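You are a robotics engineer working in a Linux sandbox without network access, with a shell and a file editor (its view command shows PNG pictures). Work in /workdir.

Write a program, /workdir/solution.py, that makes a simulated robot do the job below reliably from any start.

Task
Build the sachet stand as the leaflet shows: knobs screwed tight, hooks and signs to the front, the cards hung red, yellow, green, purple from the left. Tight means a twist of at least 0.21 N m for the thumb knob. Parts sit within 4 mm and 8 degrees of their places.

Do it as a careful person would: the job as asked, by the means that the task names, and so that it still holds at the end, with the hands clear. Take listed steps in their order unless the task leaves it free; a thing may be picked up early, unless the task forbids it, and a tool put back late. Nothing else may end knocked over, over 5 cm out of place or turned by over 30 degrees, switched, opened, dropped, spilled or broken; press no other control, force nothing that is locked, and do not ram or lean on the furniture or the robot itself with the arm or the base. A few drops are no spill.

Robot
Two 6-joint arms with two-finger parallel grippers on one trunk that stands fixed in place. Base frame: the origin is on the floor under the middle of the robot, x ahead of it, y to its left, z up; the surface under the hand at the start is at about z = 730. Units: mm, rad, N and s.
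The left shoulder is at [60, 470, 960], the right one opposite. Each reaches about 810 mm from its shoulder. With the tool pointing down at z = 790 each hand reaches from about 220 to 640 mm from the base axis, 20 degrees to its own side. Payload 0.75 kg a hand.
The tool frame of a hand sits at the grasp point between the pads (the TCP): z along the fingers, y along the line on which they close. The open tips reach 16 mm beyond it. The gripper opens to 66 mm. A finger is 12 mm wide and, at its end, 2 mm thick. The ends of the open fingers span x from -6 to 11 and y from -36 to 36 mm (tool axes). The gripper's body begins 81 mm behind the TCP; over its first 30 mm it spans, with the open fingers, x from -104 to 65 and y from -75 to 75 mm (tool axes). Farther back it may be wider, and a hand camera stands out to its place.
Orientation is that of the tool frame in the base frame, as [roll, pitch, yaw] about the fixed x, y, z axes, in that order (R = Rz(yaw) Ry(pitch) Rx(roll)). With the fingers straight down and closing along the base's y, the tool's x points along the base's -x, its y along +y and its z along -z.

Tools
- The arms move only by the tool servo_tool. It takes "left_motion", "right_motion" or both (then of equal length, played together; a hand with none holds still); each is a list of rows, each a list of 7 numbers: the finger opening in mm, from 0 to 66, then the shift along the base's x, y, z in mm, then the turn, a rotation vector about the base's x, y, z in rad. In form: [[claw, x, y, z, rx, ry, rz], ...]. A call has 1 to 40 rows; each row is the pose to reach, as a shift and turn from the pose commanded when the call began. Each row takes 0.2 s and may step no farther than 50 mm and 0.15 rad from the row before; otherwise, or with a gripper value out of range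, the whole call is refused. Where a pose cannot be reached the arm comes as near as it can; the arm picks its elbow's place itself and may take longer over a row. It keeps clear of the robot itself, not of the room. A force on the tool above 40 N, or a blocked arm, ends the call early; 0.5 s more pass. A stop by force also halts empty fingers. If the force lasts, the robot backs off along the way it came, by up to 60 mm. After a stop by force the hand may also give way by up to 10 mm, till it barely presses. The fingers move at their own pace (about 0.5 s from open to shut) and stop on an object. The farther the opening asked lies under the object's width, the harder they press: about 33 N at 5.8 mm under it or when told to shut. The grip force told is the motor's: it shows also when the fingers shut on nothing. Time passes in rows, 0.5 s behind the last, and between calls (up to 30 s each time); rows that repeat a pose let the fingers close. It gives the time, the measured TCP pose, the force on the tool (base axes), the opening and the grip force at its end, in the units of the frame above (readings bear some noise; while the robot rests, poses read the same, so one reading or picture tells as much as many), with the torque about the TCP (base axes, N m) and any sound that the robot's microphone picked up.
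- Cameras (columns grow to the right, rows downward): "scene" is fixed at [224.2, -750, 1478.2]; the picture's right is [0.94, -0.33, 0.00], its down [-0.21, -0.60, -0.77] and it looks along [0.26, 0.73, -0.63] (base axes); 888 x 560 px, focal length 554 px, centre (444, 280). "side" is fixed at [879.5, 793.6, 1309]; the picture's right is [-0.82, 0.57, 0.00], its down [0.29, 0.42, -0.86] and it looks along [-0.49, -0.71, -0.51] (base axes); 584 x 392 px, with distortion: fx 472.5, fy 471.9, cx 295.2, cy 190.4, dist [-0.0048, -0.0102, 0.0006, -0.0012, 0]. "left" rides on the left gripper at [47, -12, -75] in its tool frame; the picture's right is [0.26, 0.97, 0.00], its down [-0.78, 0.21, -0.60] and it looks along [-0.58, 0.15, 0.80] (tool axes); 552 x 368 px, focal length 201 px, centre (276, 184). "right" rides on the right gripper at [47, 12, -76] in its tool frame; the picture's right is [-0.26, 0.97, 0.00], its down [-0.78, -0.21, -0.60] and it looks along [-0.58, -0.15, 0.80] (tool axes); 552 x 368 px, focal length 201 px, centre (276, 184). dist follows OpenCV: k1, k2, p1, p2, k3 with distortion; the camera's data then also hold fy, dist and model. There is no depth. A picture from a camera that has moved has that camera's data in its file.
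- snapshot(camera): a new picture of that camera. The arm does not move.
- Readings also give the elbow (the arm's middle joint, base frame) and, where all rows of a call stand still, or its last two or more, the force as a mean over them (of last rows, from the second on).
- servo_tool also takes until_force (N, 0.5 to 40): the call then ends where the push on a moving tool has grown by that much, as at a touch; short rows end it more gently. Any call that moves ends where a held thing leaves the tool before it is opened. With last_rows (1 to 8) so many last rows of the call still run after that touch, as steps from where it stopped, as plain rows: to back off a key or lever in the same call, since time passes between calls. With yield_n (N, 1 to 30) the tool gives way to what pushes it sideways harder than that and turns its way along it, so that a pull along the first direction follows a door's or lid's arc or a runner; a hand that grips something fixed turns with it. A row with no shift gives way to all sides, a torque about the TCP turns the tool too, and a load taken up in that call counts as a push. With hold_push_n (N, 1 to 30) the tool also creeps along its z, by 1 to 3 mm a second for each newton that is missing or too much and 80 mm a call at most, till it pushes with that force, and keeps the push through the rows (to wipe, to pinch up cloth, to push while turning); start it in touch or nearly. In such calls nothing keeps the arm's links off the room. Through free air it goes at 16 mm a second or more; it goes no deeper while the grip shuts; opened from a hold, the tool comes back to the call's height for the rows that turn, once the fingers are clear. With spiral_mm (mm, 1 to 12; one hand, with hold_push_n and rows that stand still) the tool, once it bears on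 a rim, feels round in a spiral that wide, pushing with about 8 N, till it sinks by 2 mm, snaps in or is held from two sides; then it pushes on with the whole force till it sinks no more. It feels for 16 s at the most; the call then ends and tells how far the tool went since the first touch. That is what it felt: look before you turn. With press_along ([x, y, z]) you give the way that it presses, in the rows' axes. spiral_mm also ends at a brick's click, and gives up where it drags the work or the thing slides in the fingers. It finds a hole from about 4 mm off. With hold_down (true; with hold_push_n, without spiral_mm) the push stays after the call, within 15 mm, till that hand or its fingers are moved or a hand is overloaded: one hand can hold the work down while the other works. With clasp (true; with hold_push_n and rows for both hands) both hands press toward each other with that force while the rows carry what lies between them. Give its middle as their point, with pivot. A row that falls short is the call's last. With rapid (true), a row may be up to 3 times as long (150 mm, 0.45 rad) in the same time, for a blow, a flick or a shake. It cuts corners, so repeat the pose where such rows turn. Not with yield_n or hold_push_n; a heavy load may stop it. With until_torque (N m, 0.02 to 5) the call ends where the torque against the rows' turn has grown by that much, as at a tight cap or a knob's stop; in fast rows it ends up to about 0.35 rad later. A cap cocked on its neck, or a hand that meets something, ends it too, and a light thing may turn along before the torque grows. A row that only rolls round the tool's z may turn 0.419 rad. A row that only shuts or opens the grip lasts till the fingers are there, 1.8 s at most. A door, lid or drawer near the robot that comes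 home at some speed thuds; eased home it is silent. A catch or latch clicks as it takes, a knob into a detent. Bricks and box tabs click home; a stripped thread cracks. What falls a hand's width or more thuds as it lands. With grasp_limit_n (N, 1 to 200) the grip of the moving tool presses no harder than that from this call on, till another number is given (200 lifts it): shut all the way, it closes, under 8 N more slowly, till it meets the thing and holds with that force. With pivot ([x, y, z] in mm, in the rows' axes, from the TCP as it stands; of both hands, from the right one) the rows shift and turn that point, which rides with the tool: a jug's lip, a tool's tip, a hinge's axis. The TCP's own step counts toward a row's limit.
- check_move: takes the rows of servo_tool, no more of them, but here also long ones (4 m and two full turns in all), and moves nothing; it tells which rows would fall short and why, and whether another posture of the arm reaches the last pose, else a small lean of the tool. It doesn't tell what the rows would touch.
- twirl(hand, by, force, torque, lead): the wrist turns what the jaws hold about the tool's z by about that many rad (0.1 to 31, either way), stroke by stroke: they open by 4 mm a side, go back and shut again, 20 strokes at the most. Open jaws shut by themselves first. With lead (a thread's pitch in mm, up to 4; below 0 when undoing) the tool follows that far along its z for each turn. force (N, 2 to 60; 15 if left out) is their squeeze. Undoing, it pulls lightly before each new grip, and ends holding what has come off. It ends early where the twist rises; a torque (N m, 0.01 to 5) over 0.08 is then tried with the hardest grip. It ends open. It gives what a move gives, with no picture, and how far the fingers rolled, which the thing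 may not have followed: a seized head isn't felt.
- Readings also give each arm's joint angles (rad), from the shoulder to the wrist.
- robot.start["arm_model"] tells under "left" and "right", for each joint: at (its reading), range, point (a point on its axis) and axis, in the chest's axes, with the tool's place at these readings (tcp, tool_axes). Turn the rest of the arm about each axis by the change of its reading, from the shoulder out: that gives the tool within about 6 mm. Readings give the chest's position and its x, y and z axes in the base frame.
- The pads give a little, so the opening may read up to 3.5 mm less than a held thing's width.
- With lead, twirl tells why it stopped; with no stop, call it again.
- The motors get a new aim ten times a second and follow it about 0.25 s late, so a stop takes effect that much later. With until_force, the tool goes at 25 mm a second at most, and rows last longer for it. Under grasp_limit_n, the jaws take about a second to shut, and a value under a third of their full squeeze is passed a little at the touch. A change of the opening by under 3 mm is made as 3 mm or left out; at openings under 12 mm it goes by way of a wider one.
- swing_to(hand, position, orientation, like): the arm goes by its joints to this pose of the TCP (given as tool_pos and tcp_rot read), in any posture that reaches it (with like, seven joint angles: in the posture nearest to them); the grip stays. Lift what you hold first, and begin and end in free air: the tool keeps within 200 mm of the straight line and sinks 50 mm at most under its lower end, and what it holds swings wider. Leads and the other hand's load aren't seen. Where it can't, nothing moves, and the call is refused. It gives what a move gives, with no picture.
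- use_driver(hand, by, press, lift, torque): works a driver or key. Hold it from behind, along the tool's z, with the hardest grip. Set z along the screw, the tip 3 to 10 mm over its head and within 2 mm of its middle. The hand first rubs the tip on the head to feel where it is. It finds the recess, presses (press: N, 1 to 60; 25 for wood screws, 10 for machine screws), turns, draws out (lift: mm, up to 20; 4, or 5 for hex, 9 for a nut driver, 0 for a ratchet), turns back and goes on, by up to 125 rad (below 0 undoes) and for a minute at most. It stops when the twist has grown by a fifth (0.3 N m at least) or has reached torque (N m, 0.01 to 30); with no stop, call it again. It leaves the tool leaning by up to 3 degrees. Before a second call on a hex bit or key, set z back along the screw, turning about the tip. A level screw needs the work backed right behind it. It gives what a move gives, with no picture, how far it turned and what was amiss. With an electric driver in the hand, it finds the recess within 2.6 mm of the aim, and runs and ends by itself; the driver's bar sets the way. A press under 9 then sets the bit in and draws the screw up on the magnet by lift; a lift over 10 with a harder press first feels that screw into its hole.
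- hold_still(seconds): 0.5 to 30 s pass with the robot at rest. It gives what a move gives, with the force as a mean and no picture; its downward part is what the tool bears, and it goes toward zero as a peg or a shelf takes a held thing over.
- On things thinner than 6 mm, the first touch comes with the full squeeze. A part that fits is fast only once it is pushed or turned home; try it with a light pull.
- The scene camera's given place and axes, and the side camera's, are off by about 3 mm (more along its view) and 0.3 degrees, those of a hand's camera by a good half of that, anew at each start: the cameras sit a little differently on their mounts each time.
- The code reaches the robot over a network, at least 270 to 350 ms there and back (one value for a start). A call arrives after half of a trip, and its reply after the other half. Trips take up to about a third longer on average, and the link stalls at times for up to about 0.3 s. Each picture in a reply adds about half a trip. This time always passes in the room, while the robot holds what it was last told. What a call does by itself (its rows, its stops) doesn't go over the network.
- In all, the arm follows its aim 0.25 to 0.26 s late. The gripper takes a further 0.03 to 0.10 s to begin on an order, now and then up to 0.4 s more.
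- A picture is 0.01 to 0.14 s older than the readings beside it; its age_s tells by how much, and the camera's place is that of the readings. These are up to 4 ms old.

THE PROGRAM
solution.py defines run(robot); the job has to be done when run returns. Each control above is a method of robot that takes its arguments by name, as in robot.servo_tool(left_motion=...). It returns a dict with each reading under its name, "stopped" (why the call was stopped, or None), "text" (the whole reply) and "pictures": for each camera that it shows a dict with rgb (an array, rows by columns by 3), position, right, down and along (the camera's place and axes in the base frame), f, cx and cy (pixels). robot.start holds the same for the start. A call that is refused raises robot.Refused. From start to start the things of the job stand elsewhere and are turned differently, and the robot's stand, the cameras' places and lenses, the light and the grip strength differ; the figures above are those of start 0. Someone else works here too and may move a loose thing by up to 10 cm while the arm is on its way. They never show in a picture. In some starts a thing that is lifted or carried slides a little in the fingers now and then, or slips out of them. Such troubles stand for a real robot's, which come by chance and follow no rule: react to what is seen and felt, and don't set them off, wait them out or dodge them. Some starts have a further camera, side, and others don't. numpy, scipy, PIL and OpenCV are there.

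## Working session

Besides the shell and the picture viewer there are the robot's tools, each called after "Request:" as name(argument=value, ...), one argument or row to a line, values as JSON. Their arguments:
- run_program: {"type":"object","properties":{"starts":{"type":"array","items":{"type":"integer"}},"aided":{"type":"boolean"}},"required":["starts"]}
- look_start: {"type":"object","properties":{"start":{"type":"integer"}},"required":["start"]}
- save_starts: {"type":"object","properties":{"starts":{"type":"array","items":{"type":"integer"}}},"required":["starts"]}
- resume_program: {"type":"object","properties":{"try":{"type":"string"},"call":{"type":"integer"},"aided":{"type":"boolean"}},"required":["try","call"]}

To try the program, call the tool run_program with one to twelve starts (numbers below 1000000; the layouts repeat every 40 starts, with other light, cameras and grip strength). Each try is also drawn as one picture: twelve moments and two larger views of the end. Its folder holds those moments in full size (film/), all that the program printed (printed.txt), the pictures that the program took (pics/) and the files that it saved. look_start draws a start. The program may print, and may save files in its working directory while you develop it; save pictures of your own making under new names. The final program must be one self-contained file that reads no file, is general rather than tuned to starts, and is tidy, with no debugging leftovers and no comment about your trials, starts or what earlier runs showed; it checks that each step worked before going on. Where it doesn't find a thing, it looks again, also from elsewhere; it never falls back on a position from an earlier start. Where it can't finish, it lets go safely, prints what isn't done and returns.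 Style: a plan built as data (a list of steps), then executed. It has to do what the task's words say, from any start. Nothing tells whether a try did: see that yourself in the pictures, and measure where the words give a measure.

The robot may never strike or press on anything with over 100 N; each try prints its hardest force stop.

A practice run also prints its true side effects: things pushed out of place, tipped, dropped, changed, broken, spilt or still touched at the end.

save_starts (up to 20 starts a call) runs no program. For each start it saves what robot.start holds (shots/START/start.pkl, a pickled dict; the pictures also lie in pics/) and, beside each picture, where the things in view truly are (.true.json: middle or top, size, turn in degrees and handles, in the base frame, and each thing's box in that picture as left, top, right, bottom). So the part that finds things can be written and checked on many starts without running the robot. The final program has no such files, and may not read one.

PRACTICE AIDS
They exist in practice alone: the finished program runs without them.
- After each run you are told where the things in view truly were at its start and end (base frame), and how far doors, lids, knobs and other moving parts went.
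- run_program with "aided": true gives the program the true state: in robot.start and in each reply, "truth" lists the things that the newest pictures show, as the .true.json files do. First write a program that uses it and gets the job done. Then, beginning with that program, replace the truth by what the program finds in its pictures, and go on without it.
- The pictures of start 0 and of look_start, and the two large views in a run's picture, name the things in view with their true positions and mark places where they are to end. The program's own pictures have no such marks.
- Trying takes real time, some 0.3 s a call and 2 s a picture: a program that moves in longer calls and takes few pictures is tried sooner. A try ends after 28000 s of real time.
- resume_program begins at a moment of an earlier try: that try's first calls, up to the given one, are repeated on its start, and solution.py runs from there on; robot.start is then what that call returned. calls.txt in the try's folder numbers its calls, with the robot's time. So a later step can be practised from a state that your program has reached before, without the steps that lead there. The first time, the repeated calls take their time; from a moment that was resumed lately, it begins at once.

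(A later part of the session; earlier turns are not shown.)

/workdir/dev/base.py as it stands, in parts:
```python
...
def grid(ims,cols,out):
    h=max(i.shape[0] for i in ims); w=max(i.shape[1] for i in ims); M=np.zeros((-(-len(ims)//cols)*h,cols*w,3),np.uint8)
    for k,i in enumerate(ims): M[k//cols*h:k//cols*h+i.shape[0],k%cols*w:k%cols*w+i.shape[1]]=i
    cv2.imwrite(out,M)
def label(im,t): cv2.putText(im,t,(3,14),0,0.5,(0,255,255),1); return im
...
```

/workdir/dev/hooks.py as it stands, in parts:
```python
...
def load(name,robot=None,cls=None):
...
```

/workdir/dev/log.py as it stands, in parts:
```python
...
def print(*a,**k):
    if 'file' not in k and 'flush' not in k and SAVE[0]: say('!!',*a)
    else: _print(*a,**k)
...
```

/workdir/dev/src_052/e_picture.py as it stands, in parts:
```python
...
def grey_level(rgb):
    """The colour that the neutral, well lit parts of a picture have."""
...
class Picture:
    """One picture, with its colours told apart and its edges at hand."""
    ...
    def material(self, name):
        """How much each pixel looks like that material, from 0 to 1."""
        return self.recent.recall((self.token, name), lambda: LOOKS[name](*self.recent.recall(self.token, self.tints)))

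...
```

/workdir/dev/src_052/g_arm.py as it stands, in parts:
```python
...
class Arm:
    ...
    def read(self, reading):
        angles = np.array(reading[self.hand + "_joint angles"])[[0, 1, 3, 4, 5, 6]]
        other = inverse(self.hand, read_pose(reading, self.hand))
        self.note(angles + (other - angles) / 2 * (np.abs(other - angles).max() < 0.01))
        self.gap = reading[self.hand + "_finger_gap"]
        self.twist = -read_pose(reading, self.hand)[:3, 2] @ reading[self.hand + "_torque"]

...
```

```bash
cd /workdir; cat src/e_picture.py; cat src/z_job.py
```

```text
# ---------------------------------------------------------------- pictures

DIRECTIONS = 12
LOOKS = {
    "any": lambda r, b, light: np.ones_like(r),
    "blue": lambda r, b, light: ramp(b - r, 0.15, 0.3) * ramp(-r, 0.02, 0.09) * ramp(b, 0.04, 0.11),
    "wood": lambda r, b, light: (ramp(r - b, 0.2, 0.36) * ramp(r, 0.02, 0.08) * ramp(-r, -0.5, -0.38)
                                 * ramp(-b, 0.05, 0.15) * ramp(b, -0.95, -0.7)),
    "dark": lambda r, b, light: ramp(-light, -0.68, -0.48) * ramp(-np.abs(r - b), -0.55, -0.3),
    "white": lambda r, b, light: ramp(light, 0.6, 0.95) * ramp(-np.abs(r - b), -0.3, -0.15),
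    "red": lambda r, b, light: ramp(r, 0.27, 0.42) * ramp(r + b, 0.05, 0.2) * ramp(-b, -0.18, -0.06),
    "yellow": lambda r, b, light: ramp(-b, 0.35, 0.5) * ramp(-b - 2.4 * r, -0.05, 0.1) * ramp(r, -0.1, 0),
    "green": lambda r, b, light: ramp(-r, 0.04, 0.13) * ramp(-b, 0.08, 0.2),
    "purple": lambda r, b, light: ramp(r, 0.04, 0.12) * ramp(b, 0.03, 0.12),
    "steel": lambda r, b, light: ramp(light, 0.3, 0.5) * ramp(-np.abs(r - b), -0.36, -0.2)}


def ramp(x, low, high):
    return np.clip((x - low) / (high - low), 0, 1)


def grey_level(rgb):
    """The colour that the neutral, well lit parts of a picture have."""
    pixels = cv2.blur(rgb, (5, 5))[::3, ::3].reshape(-1, 3).astype(float) + 1
    bright = pixels.mean(1)
    pixels = pixels[(bright > np.percentile(bright, 55)) & (bright < np.percentile(bright, 96))]
    cast = np.zeros(2)
    for limit in (0.22, 0.12, 0.08):
        tint = np.log(pixels[:, [0, 2]] / pixels[:, [1]])
        near = norm(tint - cast, axis=1) < limit
        if near.sum() > 50:
            cast = np.median(tint[near], 0)
    return np.exp([cast[0], 0, cast[1]]) * np.percentile(pixels[:, 1], 70)


class Recent(dict):
    """Remembers the arrays that were last worked out, as far as they take little memory."""

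    def recall(self, key, make):
        if key in self:
            self[key] = self.pop(key)
        else:
            self[key] = make()
            while sum(array.nbytes for array in self.values()) > 5e7:
                del self[next(iter(self))]
        return self[key]


class Picture:
    """One picture, with its colours told apart and its edges at hand."""
    recent = Recent()

    def __init__(self, name, data, grey):
        self.name, self.f = name, data["f"]
        self.centre = np.array([data["cx"], data["cy"]]) - 0.5
        rgb = np.ascontiguousarray(data["rgb"][..., :3])
        if "dist" in data:
            given = np.array([[data["f"], 0, self.centre[0]], [0, data.get("fy", self.f), self.centre[1]], [0, 0, 1]])
            plain = np.array([[self.f, 0, self.centre[0]], [0, self.f, self.centre[1]], [0, 0, 1]])
            rgb = cv2.undistort(rgb, given, np.array(data["dist"], float), None, plain)
        self.rgb, self.grey, self.token = rgb, grey.astype(np.float32), object()
        self.size = np.array(rgb.shape[1::-1])
        self.tone = cv2.GaussianBlur((rgb / self.grey + 0.12) ** 0.6, (0, 0), 0.6)
        self.blocked = np.zeros(rgb.shape[:2], np.uint8)
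        self.edges = None
        grain = np.abs(self.tone[2:, 2:] - self.tone[:-2, 2:])[::3, ::3]
        self.noise = max(float(np.percentile(norm(grain, axis=2), 45)), 0.006)

    def project(self, points):
        """Points in the camera's frame to pixels."""
        return points[..., :2] / np.maximum(points[..., 2:], 1.0) * self.f + self.centre

    def tints(self):
        """How much redder and how much bluer than green each pixel is, and how light."""
        colour = self.rgb / self.grey
        soft = np.log(cv2.GaussianBlur(colour, (0, 0), 0.9) + 0.05)
        light = cv2.GaussianBlur(colour.max(2), (0, 0), 0.7)
        return np.stack([soft[..., 0] - soft[..., 1], soft[..., 2] - soft[..., 1], light])

    def material(self, name):
        """How much each pixel looks like that material, from 0 to 1."""
        return self.recent.recall((self.token, name), lambda: LOOKS[name](*self.recent.recall(self.token, self.tints)))

    def edge_distance(self, material, direction):
        """The distance to the nearest edge that has the material on the side of that direction."""
        direction %= DIRECTIONS // 2 if material == "any" else DIRECTIONS
        return self.recent.recall((self.token, material, direction), lambda: self.distances(material, direction))

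    def distances(self, material, direction):
        if self.edges is None:
            soft = cv2.GaussianBlur(self.tone, (0, 0), 0.7)
            gx, gy = (cv2.Sobel(soft, cv2.CV_32F, *order, scale=1000 / 4) for order in ((1, 0), (0, 1)))
            level = 1000 * (0.022 + 1.1 * self.noise)
            rows, cols = np.nonzero(cv2.Canny(gx.astype(np.int16), gy.astype(np.int16), 0.6 * level, level, L2gradient=True))
            gx, gy = gx[rows, cols], gy[rows, cols]
            self.edges = rows, cols, 0.5 * np.arctan2(2 * (gx * gy).sum(1), (gx * gx - gy * gy).sum(1))
        rows, cols, angles = self.edges
        a = direction * 2 * np.pi / DIRECTIONS
        keep = (np.abs(np.cos(angles - a)) > 0.9) & (self.blocked[rows, cols] == 0)
        pixels, step = np.c_[cols, rows][keep], np.array([np.cos(a), np.sin(a)])
        if material != "any" and len(pixels):
            near = self.material(material)
            pixels = pixels[np.maximum(sample(near, pixels + 1.5 * step), sample(near, pixels + 3 * step)) > 0.4]
        free = np.ones(self.blocked.shape, np.uint8)
        free[pixels[:, 1], pixels[:, 0]] = 0
        return (np.minimum(cv2.distanceTransform(free, cv2.DIST_L2, 3), 63) * 4).astype(np.uint8)


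def sample(image, pixels):
    """The image at these (column, row) places, interpolated."""
    pixels = np.asarray(pixels, np.float32)
    count = pixels[..., 0].size
    padded = np.zeros((-(-count // 1000) * 1000 or 1000, 2), np.float32)
    padded[:count] = pixels.reshape(-1, 2)
    values = cv2.remap(image, padded.reshape(-1, 1000, 2), None, cv2.INTER_LINEAR, borderMode=cv2.BORDER_REPLICATE)
    return values.reshape(len(padded), -1)[:count].reshape(pixels.shape[:-1] + image.shape[2:])


# ---------------------------------------------------------------- the job

LEFT, RIGHT = 0, 1


@dataclass
class Errand:
    """A part on its way: the hand and the grip that carry it, and the seat that it goes to next."""
    name: str
    hand: str
    grip: int
    seat: Seat
    tries: int = 0
    delivered: bool = False


class Job(CardWork):
    def __init__(self, robot):
        super().__init__(robot)
        self.fitted, self.seats, self.shunned, self.errand = {}, {}, [], None

    def spare(self, kind):
        return [n for n in self.things() if kind_of(n) == kind and n not in self.fitted.values()]

    def unsettle(self):
        """Whatever was touched may have given way a little: the frame sways in its sockets, the hooks in their holes."""
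        for name, seat in self.seats.items():
            if kind_of(name) == "hook":
                self.presume(name, seat)
        for name in BASES:
            self.estimate.loosen(name, spread(0.5, 0, 0, 0.15))
        if "bar" in self.fitted:
            self.estimate.loosen("bar", spread(1.5, 0.1, 0.1, 0.3))
            for side in (LEFT, RIGHT):
                self.estimate.loosen(self.fitted["post", side], spread(0, 0.4, 0, 0), pose(POST_LENGTH * Z))

    def hook_under(self, name):
        parent = self.estimate.frames[name].parent
        return parent if parent and kind_of(parent) == "hook" else None

    def freed(self, name):
        """The pose in which a part has come free of where it is."""
        if self.hook_under(name):
            return self.pose(name) @ card_seat(self.hook_under(name)).approach(22)
        return shifted(self.pose(name), (KINDS[kind_of(name)].snug + 8) * Z)

    def pick_up(self, names, goals, relays):
        """Takes the part that has the easiest way."""
        names = [self.errand.name] if self.errand else names
        ways = {n: self.way_for(n, self.freed(n), goals, relays, self.shunned) for n in names}
        name = min(ways, key=lambda n: ways[n][0])
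        if ways[name][0] == np.inf:
            raise NoWay(f"no hand can take the {name} to its place")
        (hand, number, seat), kind, hook = ways[name][1][0], KINDS[kind_of(name)], self.hook_under(name)
        self.errand = Errand(name, hand, number, seat)
        self.shunned.append((name, hand, number))
        self.park(OTHER[hand])
        self.unsettle()
        home = Seat(self.estimate.frames[name].parent, self.estimate.frames[name].base, kind.snug)
        self.take(hand, name, kind.grips[number])
        try:
            self.unhang(hand, hook) if hook else self.lift(hand, kind.snug, 25)
        except Stuck:
            self.let_go(hand, home)
            raise
        if name == "bar":
            self.watch(hand, [], ("scene", "side"))

    def handiest(self, hand, seats):
        """The seat that suits the arm best with the part as it is held, if any does."""
        arm, obstacles = self.arms[hand], self.obstacles(hand, [OTHER[hand]])
        seats = [seat for seat in seats if self.headroom(hand, seat) is not None]
        tools = lambda seat: [self.tool_for(hand, seat.frame(self.estimate) @ seat.approach(height)) for height in (10, 24)]
        strains = [seat.toll + sum(self.strain(hand, T, arm.gap + 16, obstacles) for T in tools(seat)) for seat in seats]
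        return seats[int(np.argmin(strains))] if min(strains, default=np.inf) < np.inf else None

    def resting_places(self, name, attitudes):
        return [seat for attitude in attitudes for seat in self.free_places(name, attitude, 50)]

    def reconsider(self, errand, seats):
        """A part that will not go into its seat is tried another way round, then in another seat, then laid down.

        From either of those places it is taken anew, with another grip.
        """
        choices = [[errand.seat, *filter(errand.seat.shares, seats)],
                   [seat for seat in seats if not seat.shares(errand.seat)],
                   self.resting_places(errand.name, KINDS[kind_of(errand.name)].attitudes)]
        first = (errand.tries - 2 + self.turned_in(errand.hand)) % 3
        seat = next(filter(None, (self.handiest(errand.hand, some) for some in choices[first:] + choices[:first])), None)
        if seat and not seat.shares(errand.seat):
            self.shunned += [(errand.name, errand.hand, errand.grip)] * 2
        errand.seat = seat or errand.seat
        self.park(OTHER[errand.hand])

    def bring(self, role, names, goals, relays):
        """Takes one of these parts to one of the goals. It goes on from wherever an earlier attempt left the part."""
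        if ("post", RIGHT) not in self.fitted and self.displaced():
            self.bring_foot()
        for _ in range(6):
            if len(self.free_hands()) == 2:
                if self.errand and self.errand.delivered and self.still_seated(self.errand.name, self.errand.seat):
                    return self.tick_off(role)
                self.pick_up(names, goals, relays)
            errand = self.errand
            errand.tries += 1
            if errand.tries > 1:
                self.reconsider(errand, relays(errand.name) + goals)
            self.unsettle()
            getattr(self, errand.seat.skill)(errand.hand, errand.seat)
            errand.delivered = any(map(errand.seat.shares, goals))
            self.let_go(errand.hand, errand.seat)
            if errand.delivered:
                return self.tick_off(role)
        raise Trouble(f"the {self.errand.name} does not get to its place")

    def still_seated(self, name, seat):
        """Takes another look at a part that did not seem to sit in its seat; only clear evidence counts against it."""
        if self.refound != name:
            self.refind(name)
        found, evidence, sits = self.estimate.save(), self.borne_out(name, self.views), self.sits(name, seat)
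        self.presume(name, seat)
        if sits or self.borne_out(name, self.views) > max(evidence - 1.5, 0.6 * evidence):
            return True
        self.estimate.restore(found)
        return False

    def tick_off(self, role):
        name, seat = self.errand.name, self.errand.seat
        self.fitted[role], self.seats[name], self.errand, self.shunned, self.misses = name, seat, None, [], 0

    def vacant(self, seats):
        """Those of the seats that hold no part."""
        parts = np.array([self.pose(n)[:3, 3] for n in self.things() if n not in BASES])
        return [seat for seat in seats if norm(parts - seat.frame(self.estimate)[:3, 3], axis=1).min() > 14]

    def fit_sign(self, name):
        goals = [SIGN_SEATS[name]]
        self.bring(name, [name], goals, lambda name: self.vacant(rack_seats(goals, SIGN_RACKS[name], 14)))

    def fit_post(self, side):
        goals = socket_seats(side)
        relays = (socket_seats(LEFT) if side == RIGHT else []) + rack_seats(goals, POST_RACK, 35)
        self.bring(("post", side), self.spare("post"), goals, lambda name: self.vacant(relays))

    def fit_bar(self):
        self.bring("bar", ["bar"], [stud_seat(SOCKETS[RIGHT][0])], self.free_places)
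        for side in (LEFT, RIGHT):
            post = self.fitted["post", side]
            R = self.estimate.relative(post, "bar")[:3, :3]
            self.estimate.put(post, "bar", pose((SOCKETS[side][0], 0, 0), R) @ pose(-POST_LENGTH * Z), np.zeros(6))
            self.estimate.loosen(post, spread(0.4, 0.8, 0.2, 1.5), pose(POST_LENGTH * Z))

    def fit_knob(self, side):
        goals = knob_seats(self.fitted["post", side])
        self.bring(("knob", side), self.spare("knob"), goals, lambda name: self.vacant(KNOB_PERCHES))

    def tighten(self, side):
        self.unsettle()
        self.screw(self.fitted["knob", side])

    def fit_hook(self, number):
        *holes, goal = [hole_seat("bar", x, HOOK_Y, BAR_THICKNESS) for x in HOOK_HOLES[:number + 1]]
        holes += [hole_seat("left tray", *guess.base[:3, 3]) for guess in HOOK_RACK]
        self.bring(("hook", number), self.spare("hook"), [goal], lambda name: self.vacant(holes) + self.side_places(name))

    def side_places(self, name):
        """Other places for a hook that lies on its side or its back."""
        up = self.pose(name)[2, :3]
        return [seat for attitude in LYING if attitude[2] @ up > 0.7 for seat in self.free_places(name, attitude)]

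    def fit_card(self, number):
        goal, *hooks = [card_seat(self.fitted["hook", n]) for n in range(number, 4)]
        self.bring(("card", number), [COLOURS[number] + " card"], [goal], lambda name: self.vacant(hooks))

    def inspect(self):
        """Looks the stand over for parts that have left their seats."""
        self.unsettle()
        self.look_afresh()
        middle = apply(self.pose("bar"), (0, -20, -40))
        self.view(middle, 300, [self.view(middle, 300, (), HANDS, X - Z)], HANDS, X - Z)
        loose = {name: seat for name, seat in self.seats.items() if kind_of(name) in ("plate", "hook", "card", "header")}
        for name, seat in loose.items():
            self.presume(name, seat)
        for name in [name for name in loose if self.borne_out(name, self.views) < 0]:
            if not self.still_seated(name, loose[name]):
                raise Trouble(f"the {name} has left its place")

    def clear_hands(self):
        for hand in HANDS:
            self.park(hand)

    def withdraw(self, hand):
        """Takes the strain off a hand and draws it back from whatever it is near."""
        arm = self.arms[hand]
        self.rest(hand)
        if not arm.held and arm.opening == 0:
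            self.fingers(hand, float(np.clip(arm.gap + 16, 20, 66)))
        for _ in range(3 if arm.held == "bar" else 1):
            if self.clearance(hand, [arm.q], self.obstacles(hand))[0] > 12:
                return
            if not arm.held:
                self.slide(hand, within_reach(hand, backed(arm.true_pose(), 40), 600))
            elif kind_of(arm.held) == "card":
                self.slide(hand, shifted(arm.true_pose(), -45 * self.pose(arm.held)[:3, 1]))
            else:
                self.lift(hand, KINDS[kind_of(arm.held)].snug)

    def recover(self, trouble):
        for hand in HANDS:
            self.withdraw(hand)
        self.witness = ()
        for name in set(BASES) & set(self.things()):
            self.estimate.loosen(name, NUDGE)
        self.look_afresh()
        if isinstance(trouble, Lost):
            self.refind(trouble.name)
        if isinstance(trouble, NoWay) and self.displaced():
            with suppress(NoWay):
                self.bring_foot()

    def put_aside(self, hand):
        """Lays the held part down on the free place, and in the way, that suit the arm best."""
        name = self.arms[hand].held
        if name:
            seats = self.resting_places(name, [LEVEL, *LYING])
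            height = lambda seat: apply(seat.place, middle_of(name))[2]
            seat = self.handiest(hand, [replace(seat, toll=seat.toll + height(seat)) for seat in seats])
            if seat:
                self.set_down(hand, seat)
                self.fingers(hand, min(self.arms[hand].gap + 16, 66))
                self.release(hand, None)
                self.back_off(hand, name)

    def stand_down(self):
        """Lets go and takes the hands clear, as far as that can be done."""
        for action, hand in product((self.withdraw, self.put_aside) * 3 + (self.park,), HANDS):
            with suppress(Trouble, self.robot.Refused):
                action(hand)

    def carry_out(self, step):
        """Tries a step until it has worked; tells whether it has."""
        trouble = None
        for _ in range(step.attempts):
            try:
                if trouble:
                    self.recover(trouble)
                self.roll_call(self.snap("scene"))
                step.action(self, *step.arguments)
                return True
            except (Trouble, self.robot.Refused) as error:
                trouble = error
                print(f"{step.title}: {error}")
        return False


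@dataclass
class Step:
    title: str
    action: callable
    arguments: tuple = ()
    attempts: int = 12


SIDES = {"right": RIGHT, "left": LEFT}
PLAN = [
    Step("find the trays and the foot", Job.find_bases),
    Step("find the parts on the right tray", Job.survey_right_tray),
    Step("find the parts on the left tray", Job.survey_left_tray),
    Step("bring the foot within reach", Job.bring_foot),
    Step("put the price plate into its holder", Job.fit_sign, ("plate",)),
    *(Step(f"stand the {word} post in its socket", Job.fit_post, (side,)) for word, side in SIDES.items()),
    Step("lay the cross bar on the posts", Job.fit_bar),
    *(step for word, side in SIDES.items() for step in (Step(f"set the {word} knob on its stud", Job.fit_knob, (side,)),
                                                        Step(f"screw the {word} knob tight", Job.tighten, (side,)))),
    *(Step(f"put a hook into hole {number + 1}", Job.fit_hook, (number,)) for number in (3, 2, 1, 0)),
    *(Step(f"hang the {colour} card", Job.fit_card, (number,)) for number, colour in enumerate(COLOURS)),
    Step("put the header into the bar's slot", Job.fit_sign, ("header",)),
    Step("see that all parts have kept their places", Job.inspect, attempts=2),
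    Step("take the hands clear", Job.clear_hands)]


def run(robot):
    job, steps = Job(robot), list(PLAN)
    while steps and job.carry_out(steps[0]):
        steps.pop(0)
    if steps:
        job.stand_down()
        print("Not done:", "; ".join(step.title for step in steps))
    else:
        print("The stand is built.")
```

```bash
cd /workdir; python3 dev/pl.py 052_start100 1900 2130 left,right,scene 4 0.9; cp v/a.png v/b.png; tail -3 runs/052_start101/calls.txt; ls runs/052_start101/pics/*.png | xargs -n1 basename | sort -n | tail -130 | head -50 | tr '\n' ' '
```

```text
35 pictures
1015 2385.8 s servo_tool
1016 2386.8 s servo_tool
1017 2393.3 s servo_tool
753_right.png 758_right.png 759_left.png 760_scene.png 763_right.png 765_right.png 772_right.png 775_left.png 776_right.png 778_left.png 779_right.png 781_left.png 782_right.png 787_right.png 788_left.png 791_scene.png 792_side.png 796_right.png 798_right.png 800_right.png 803_left.png 806_right.png 809_left.png 812_right.png 815_scene.png 816_side.png 817_scene.png 819_right.png 821_right.png 823_right.png 826_left.png 829_right.png 832_left.png 834_left.png 837_right.png 840_scene.png 841_side.png 842_scene.png 844_right.png 846_right.png 849_left.png 852_right.png 855_left.png 857_left.png 860_right.png 863_scene.png 864_side.png 865_scene.png 867_right.png 869_right.png 
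```

View /workdir/v/b.png

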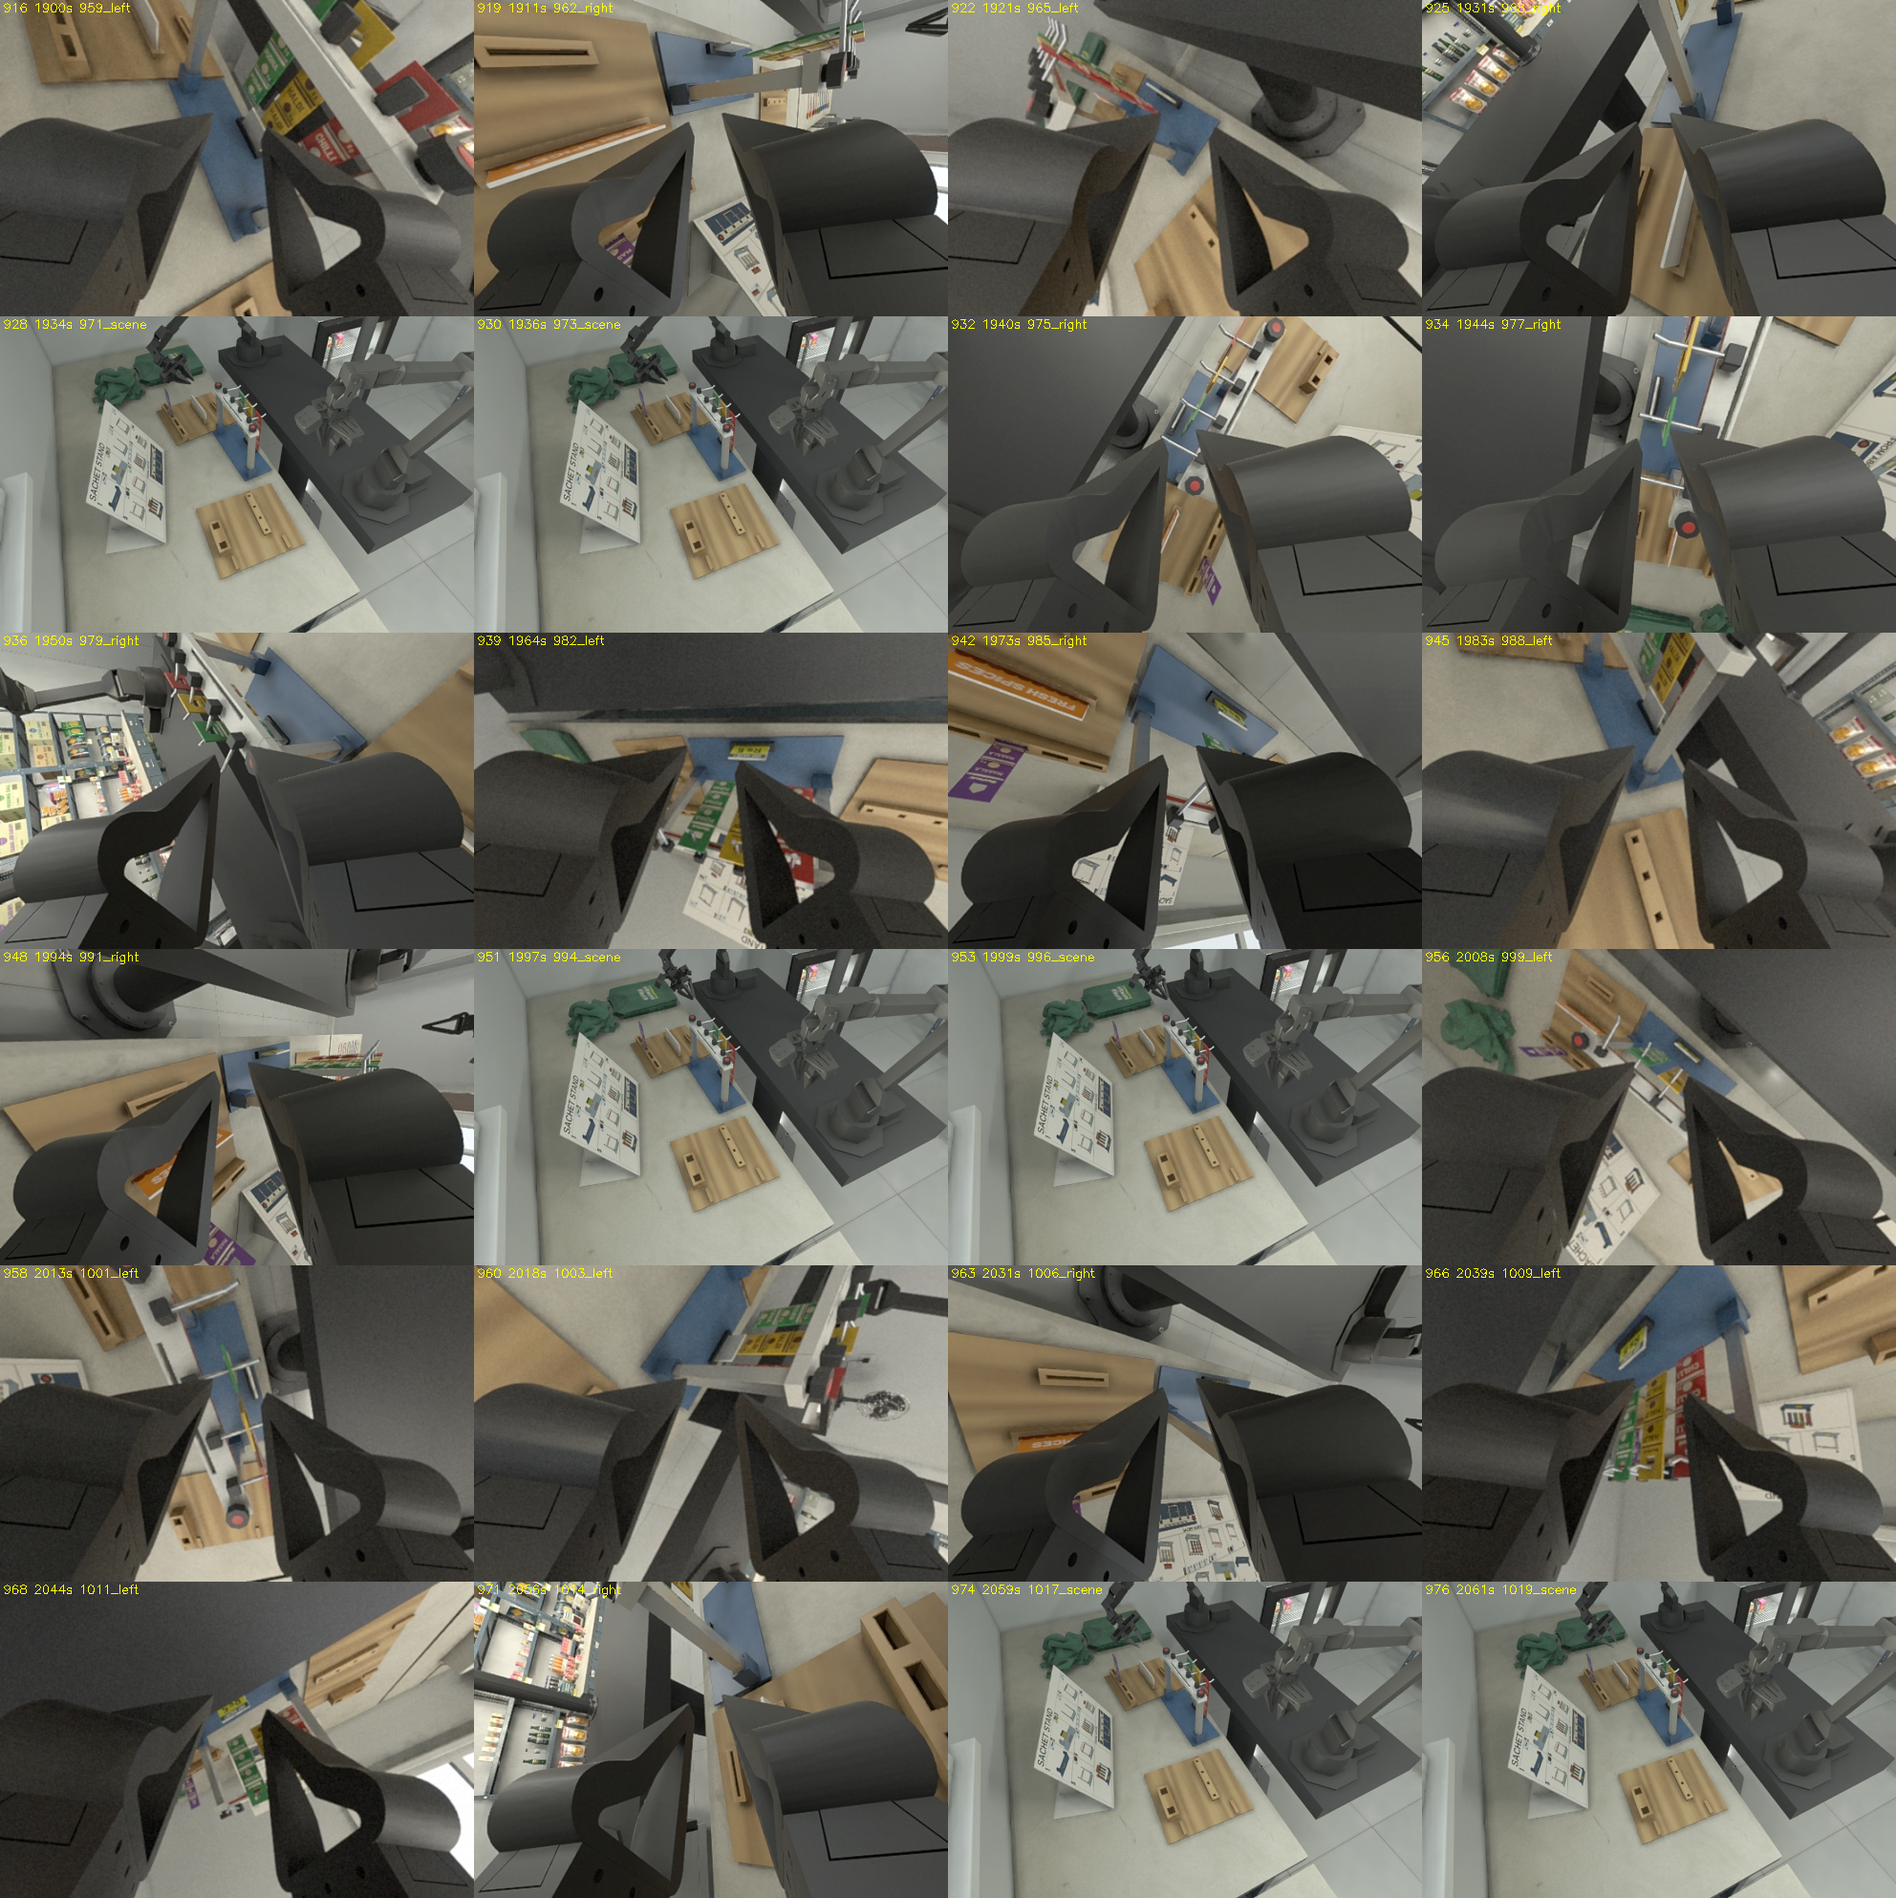

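```bash
cd /workdir; grep -n "grey" src/h_cell.py; cat > dev/gm.py <<'E'
import sys,json; 
exec(open('/workdir/dev/base.py').read())
d='/workdir/runs/'+sys.argv[1]; mat=sys.argv[2]; ims=[]
for n in sys.argv[3:]:
    cam=n.split('_')[1]; g=grey_level(cv2.imread(f'{d}/pics/000_{cam}.png')[:,:,::-1].copy())
    j=json.load(open(f'{d}/pics/{n}.json')); j['rgb']=cv2.imread(f'{d}/pics/{n}.png')[:,:,::-1].copy(); j.setdefault('f',j.get('fx'))
    p=Picture(cam,j,g); m=p.material(mat); print(n,g,grey_level(j['rgb']))
    ims+=[label(p.rgb[:,:,::-1].copy(),n),np.dstack([(255*m).astype('uint8')]*3)]
grid(ims,4,'/workdir/v/a.png')
E
python3 dev/gm.py 052_start100 green 905_right 908_left 915_right 920_right 921_left 929_right 982_left 1009_left; cp v/a.png v/b.png; awk '$2>1440 && $2<1640' runs/052_start101/calls.txt | tr '\n' ';' | sed 's/ s servo_tool/ m/g; s/ s snapshot/ P/g'
```

```text
50:        self.grey, self.fixed, self.views, self.unsurveyed = {}, np.zeros((0, 5, 3)), [], set(TRAYS)
53:            self.grey[camera] = grey_level(data["rgb"])
63:        fit = self.estimate.fit(Picture(arm.hand, data, self.grey[arm.hand]), ["fingers"])
287:        return self.masked(Picture(camera, data, self.grey[camera]))
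905_right [138.57 136.   118.06] [121.   121.   112.56]
908_left [170.27 164.   143.36] [103.   103.    96.04]
915_right [138.57 136.   118.06] [119.94 119.   106.86]
920_right [138.57 136.   118.06] [123.88 123.   110.58]
921_left [170.27 164.   143.36] [121.   121.   111.55]
929_right [138.57 136.   118.06] [124.   124.   112.47]
982_left [170.27 164.   143.36] [116.83 115.   104.55]
1009_left [170.27 164.   143.36] [123.4  121.   108.17]
670 1440.5 m;671 1443.9 m;672 1444.9 m;673 1445.3 P;674 1445.8 P;675 1448.4 m;676 1451.0 m;677 1451.4 P;678 1451.9 P;679 1452.8 P;680 1462.4 m;681 1463.8 m;682 1472.7 m;683 1473.9 m;684 1474.3 P;685 1476.8 m;686 1477.1 P;687 1479.7 m;688 1481.3 m;689 1482.9 m;690 1484.4 m;691 1486.4 m;692 1488.5 m;693 1490.3 m;694 1500.8 m;695 1501.2 P;696 1509.0 m;697 1509.4 P;698 1509.9 P;699 1512.9 m;700 1513.3 P;701 1513.8 P;702 1517.0 m;703 1517.3 P;704 1518.0 P;705 1520.5 m;706 1522.4 m;707 1523.8 m;708 1526.3 m;709 1526.6 P;710 1527.1 P;711 1528.1 P;712 1535.5 m;713 1542.0 m;714 1542.3 P;715 1544.6 m;716 1544.9 P;717 1547.4 m;718 1548.9 m;719 1550.9 m;720 1553.0 m;721 1554.8 m;722 1566.0 m;723 1566.3 P;724 1576.4 m;725 1578.2 m;726 1578.6 P;727 1579.1 P;728 1583.0 m;729 1583.3 P;730 1583.9 P;731 1587.1 m;732 1587.4 P;733 1588.1 P;734 1591.0 m;735 1592.7 m;736 1594.1 m;737 1596.9 m;738 1597.2 P;739 1597.7 P;740 1599.5 m;741 1600.5 m;742 1600.9 P;743 1602.2 P;744 1611.8 m;745 1613.4 m;746 1615.9 m;747 1616.2 P;748 1619.7 m;749 1620.1 P;750 1625.3 m;751 1625.6 P;752 1632.0 m;753 1636.2 m;754 1636.6 P;
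```

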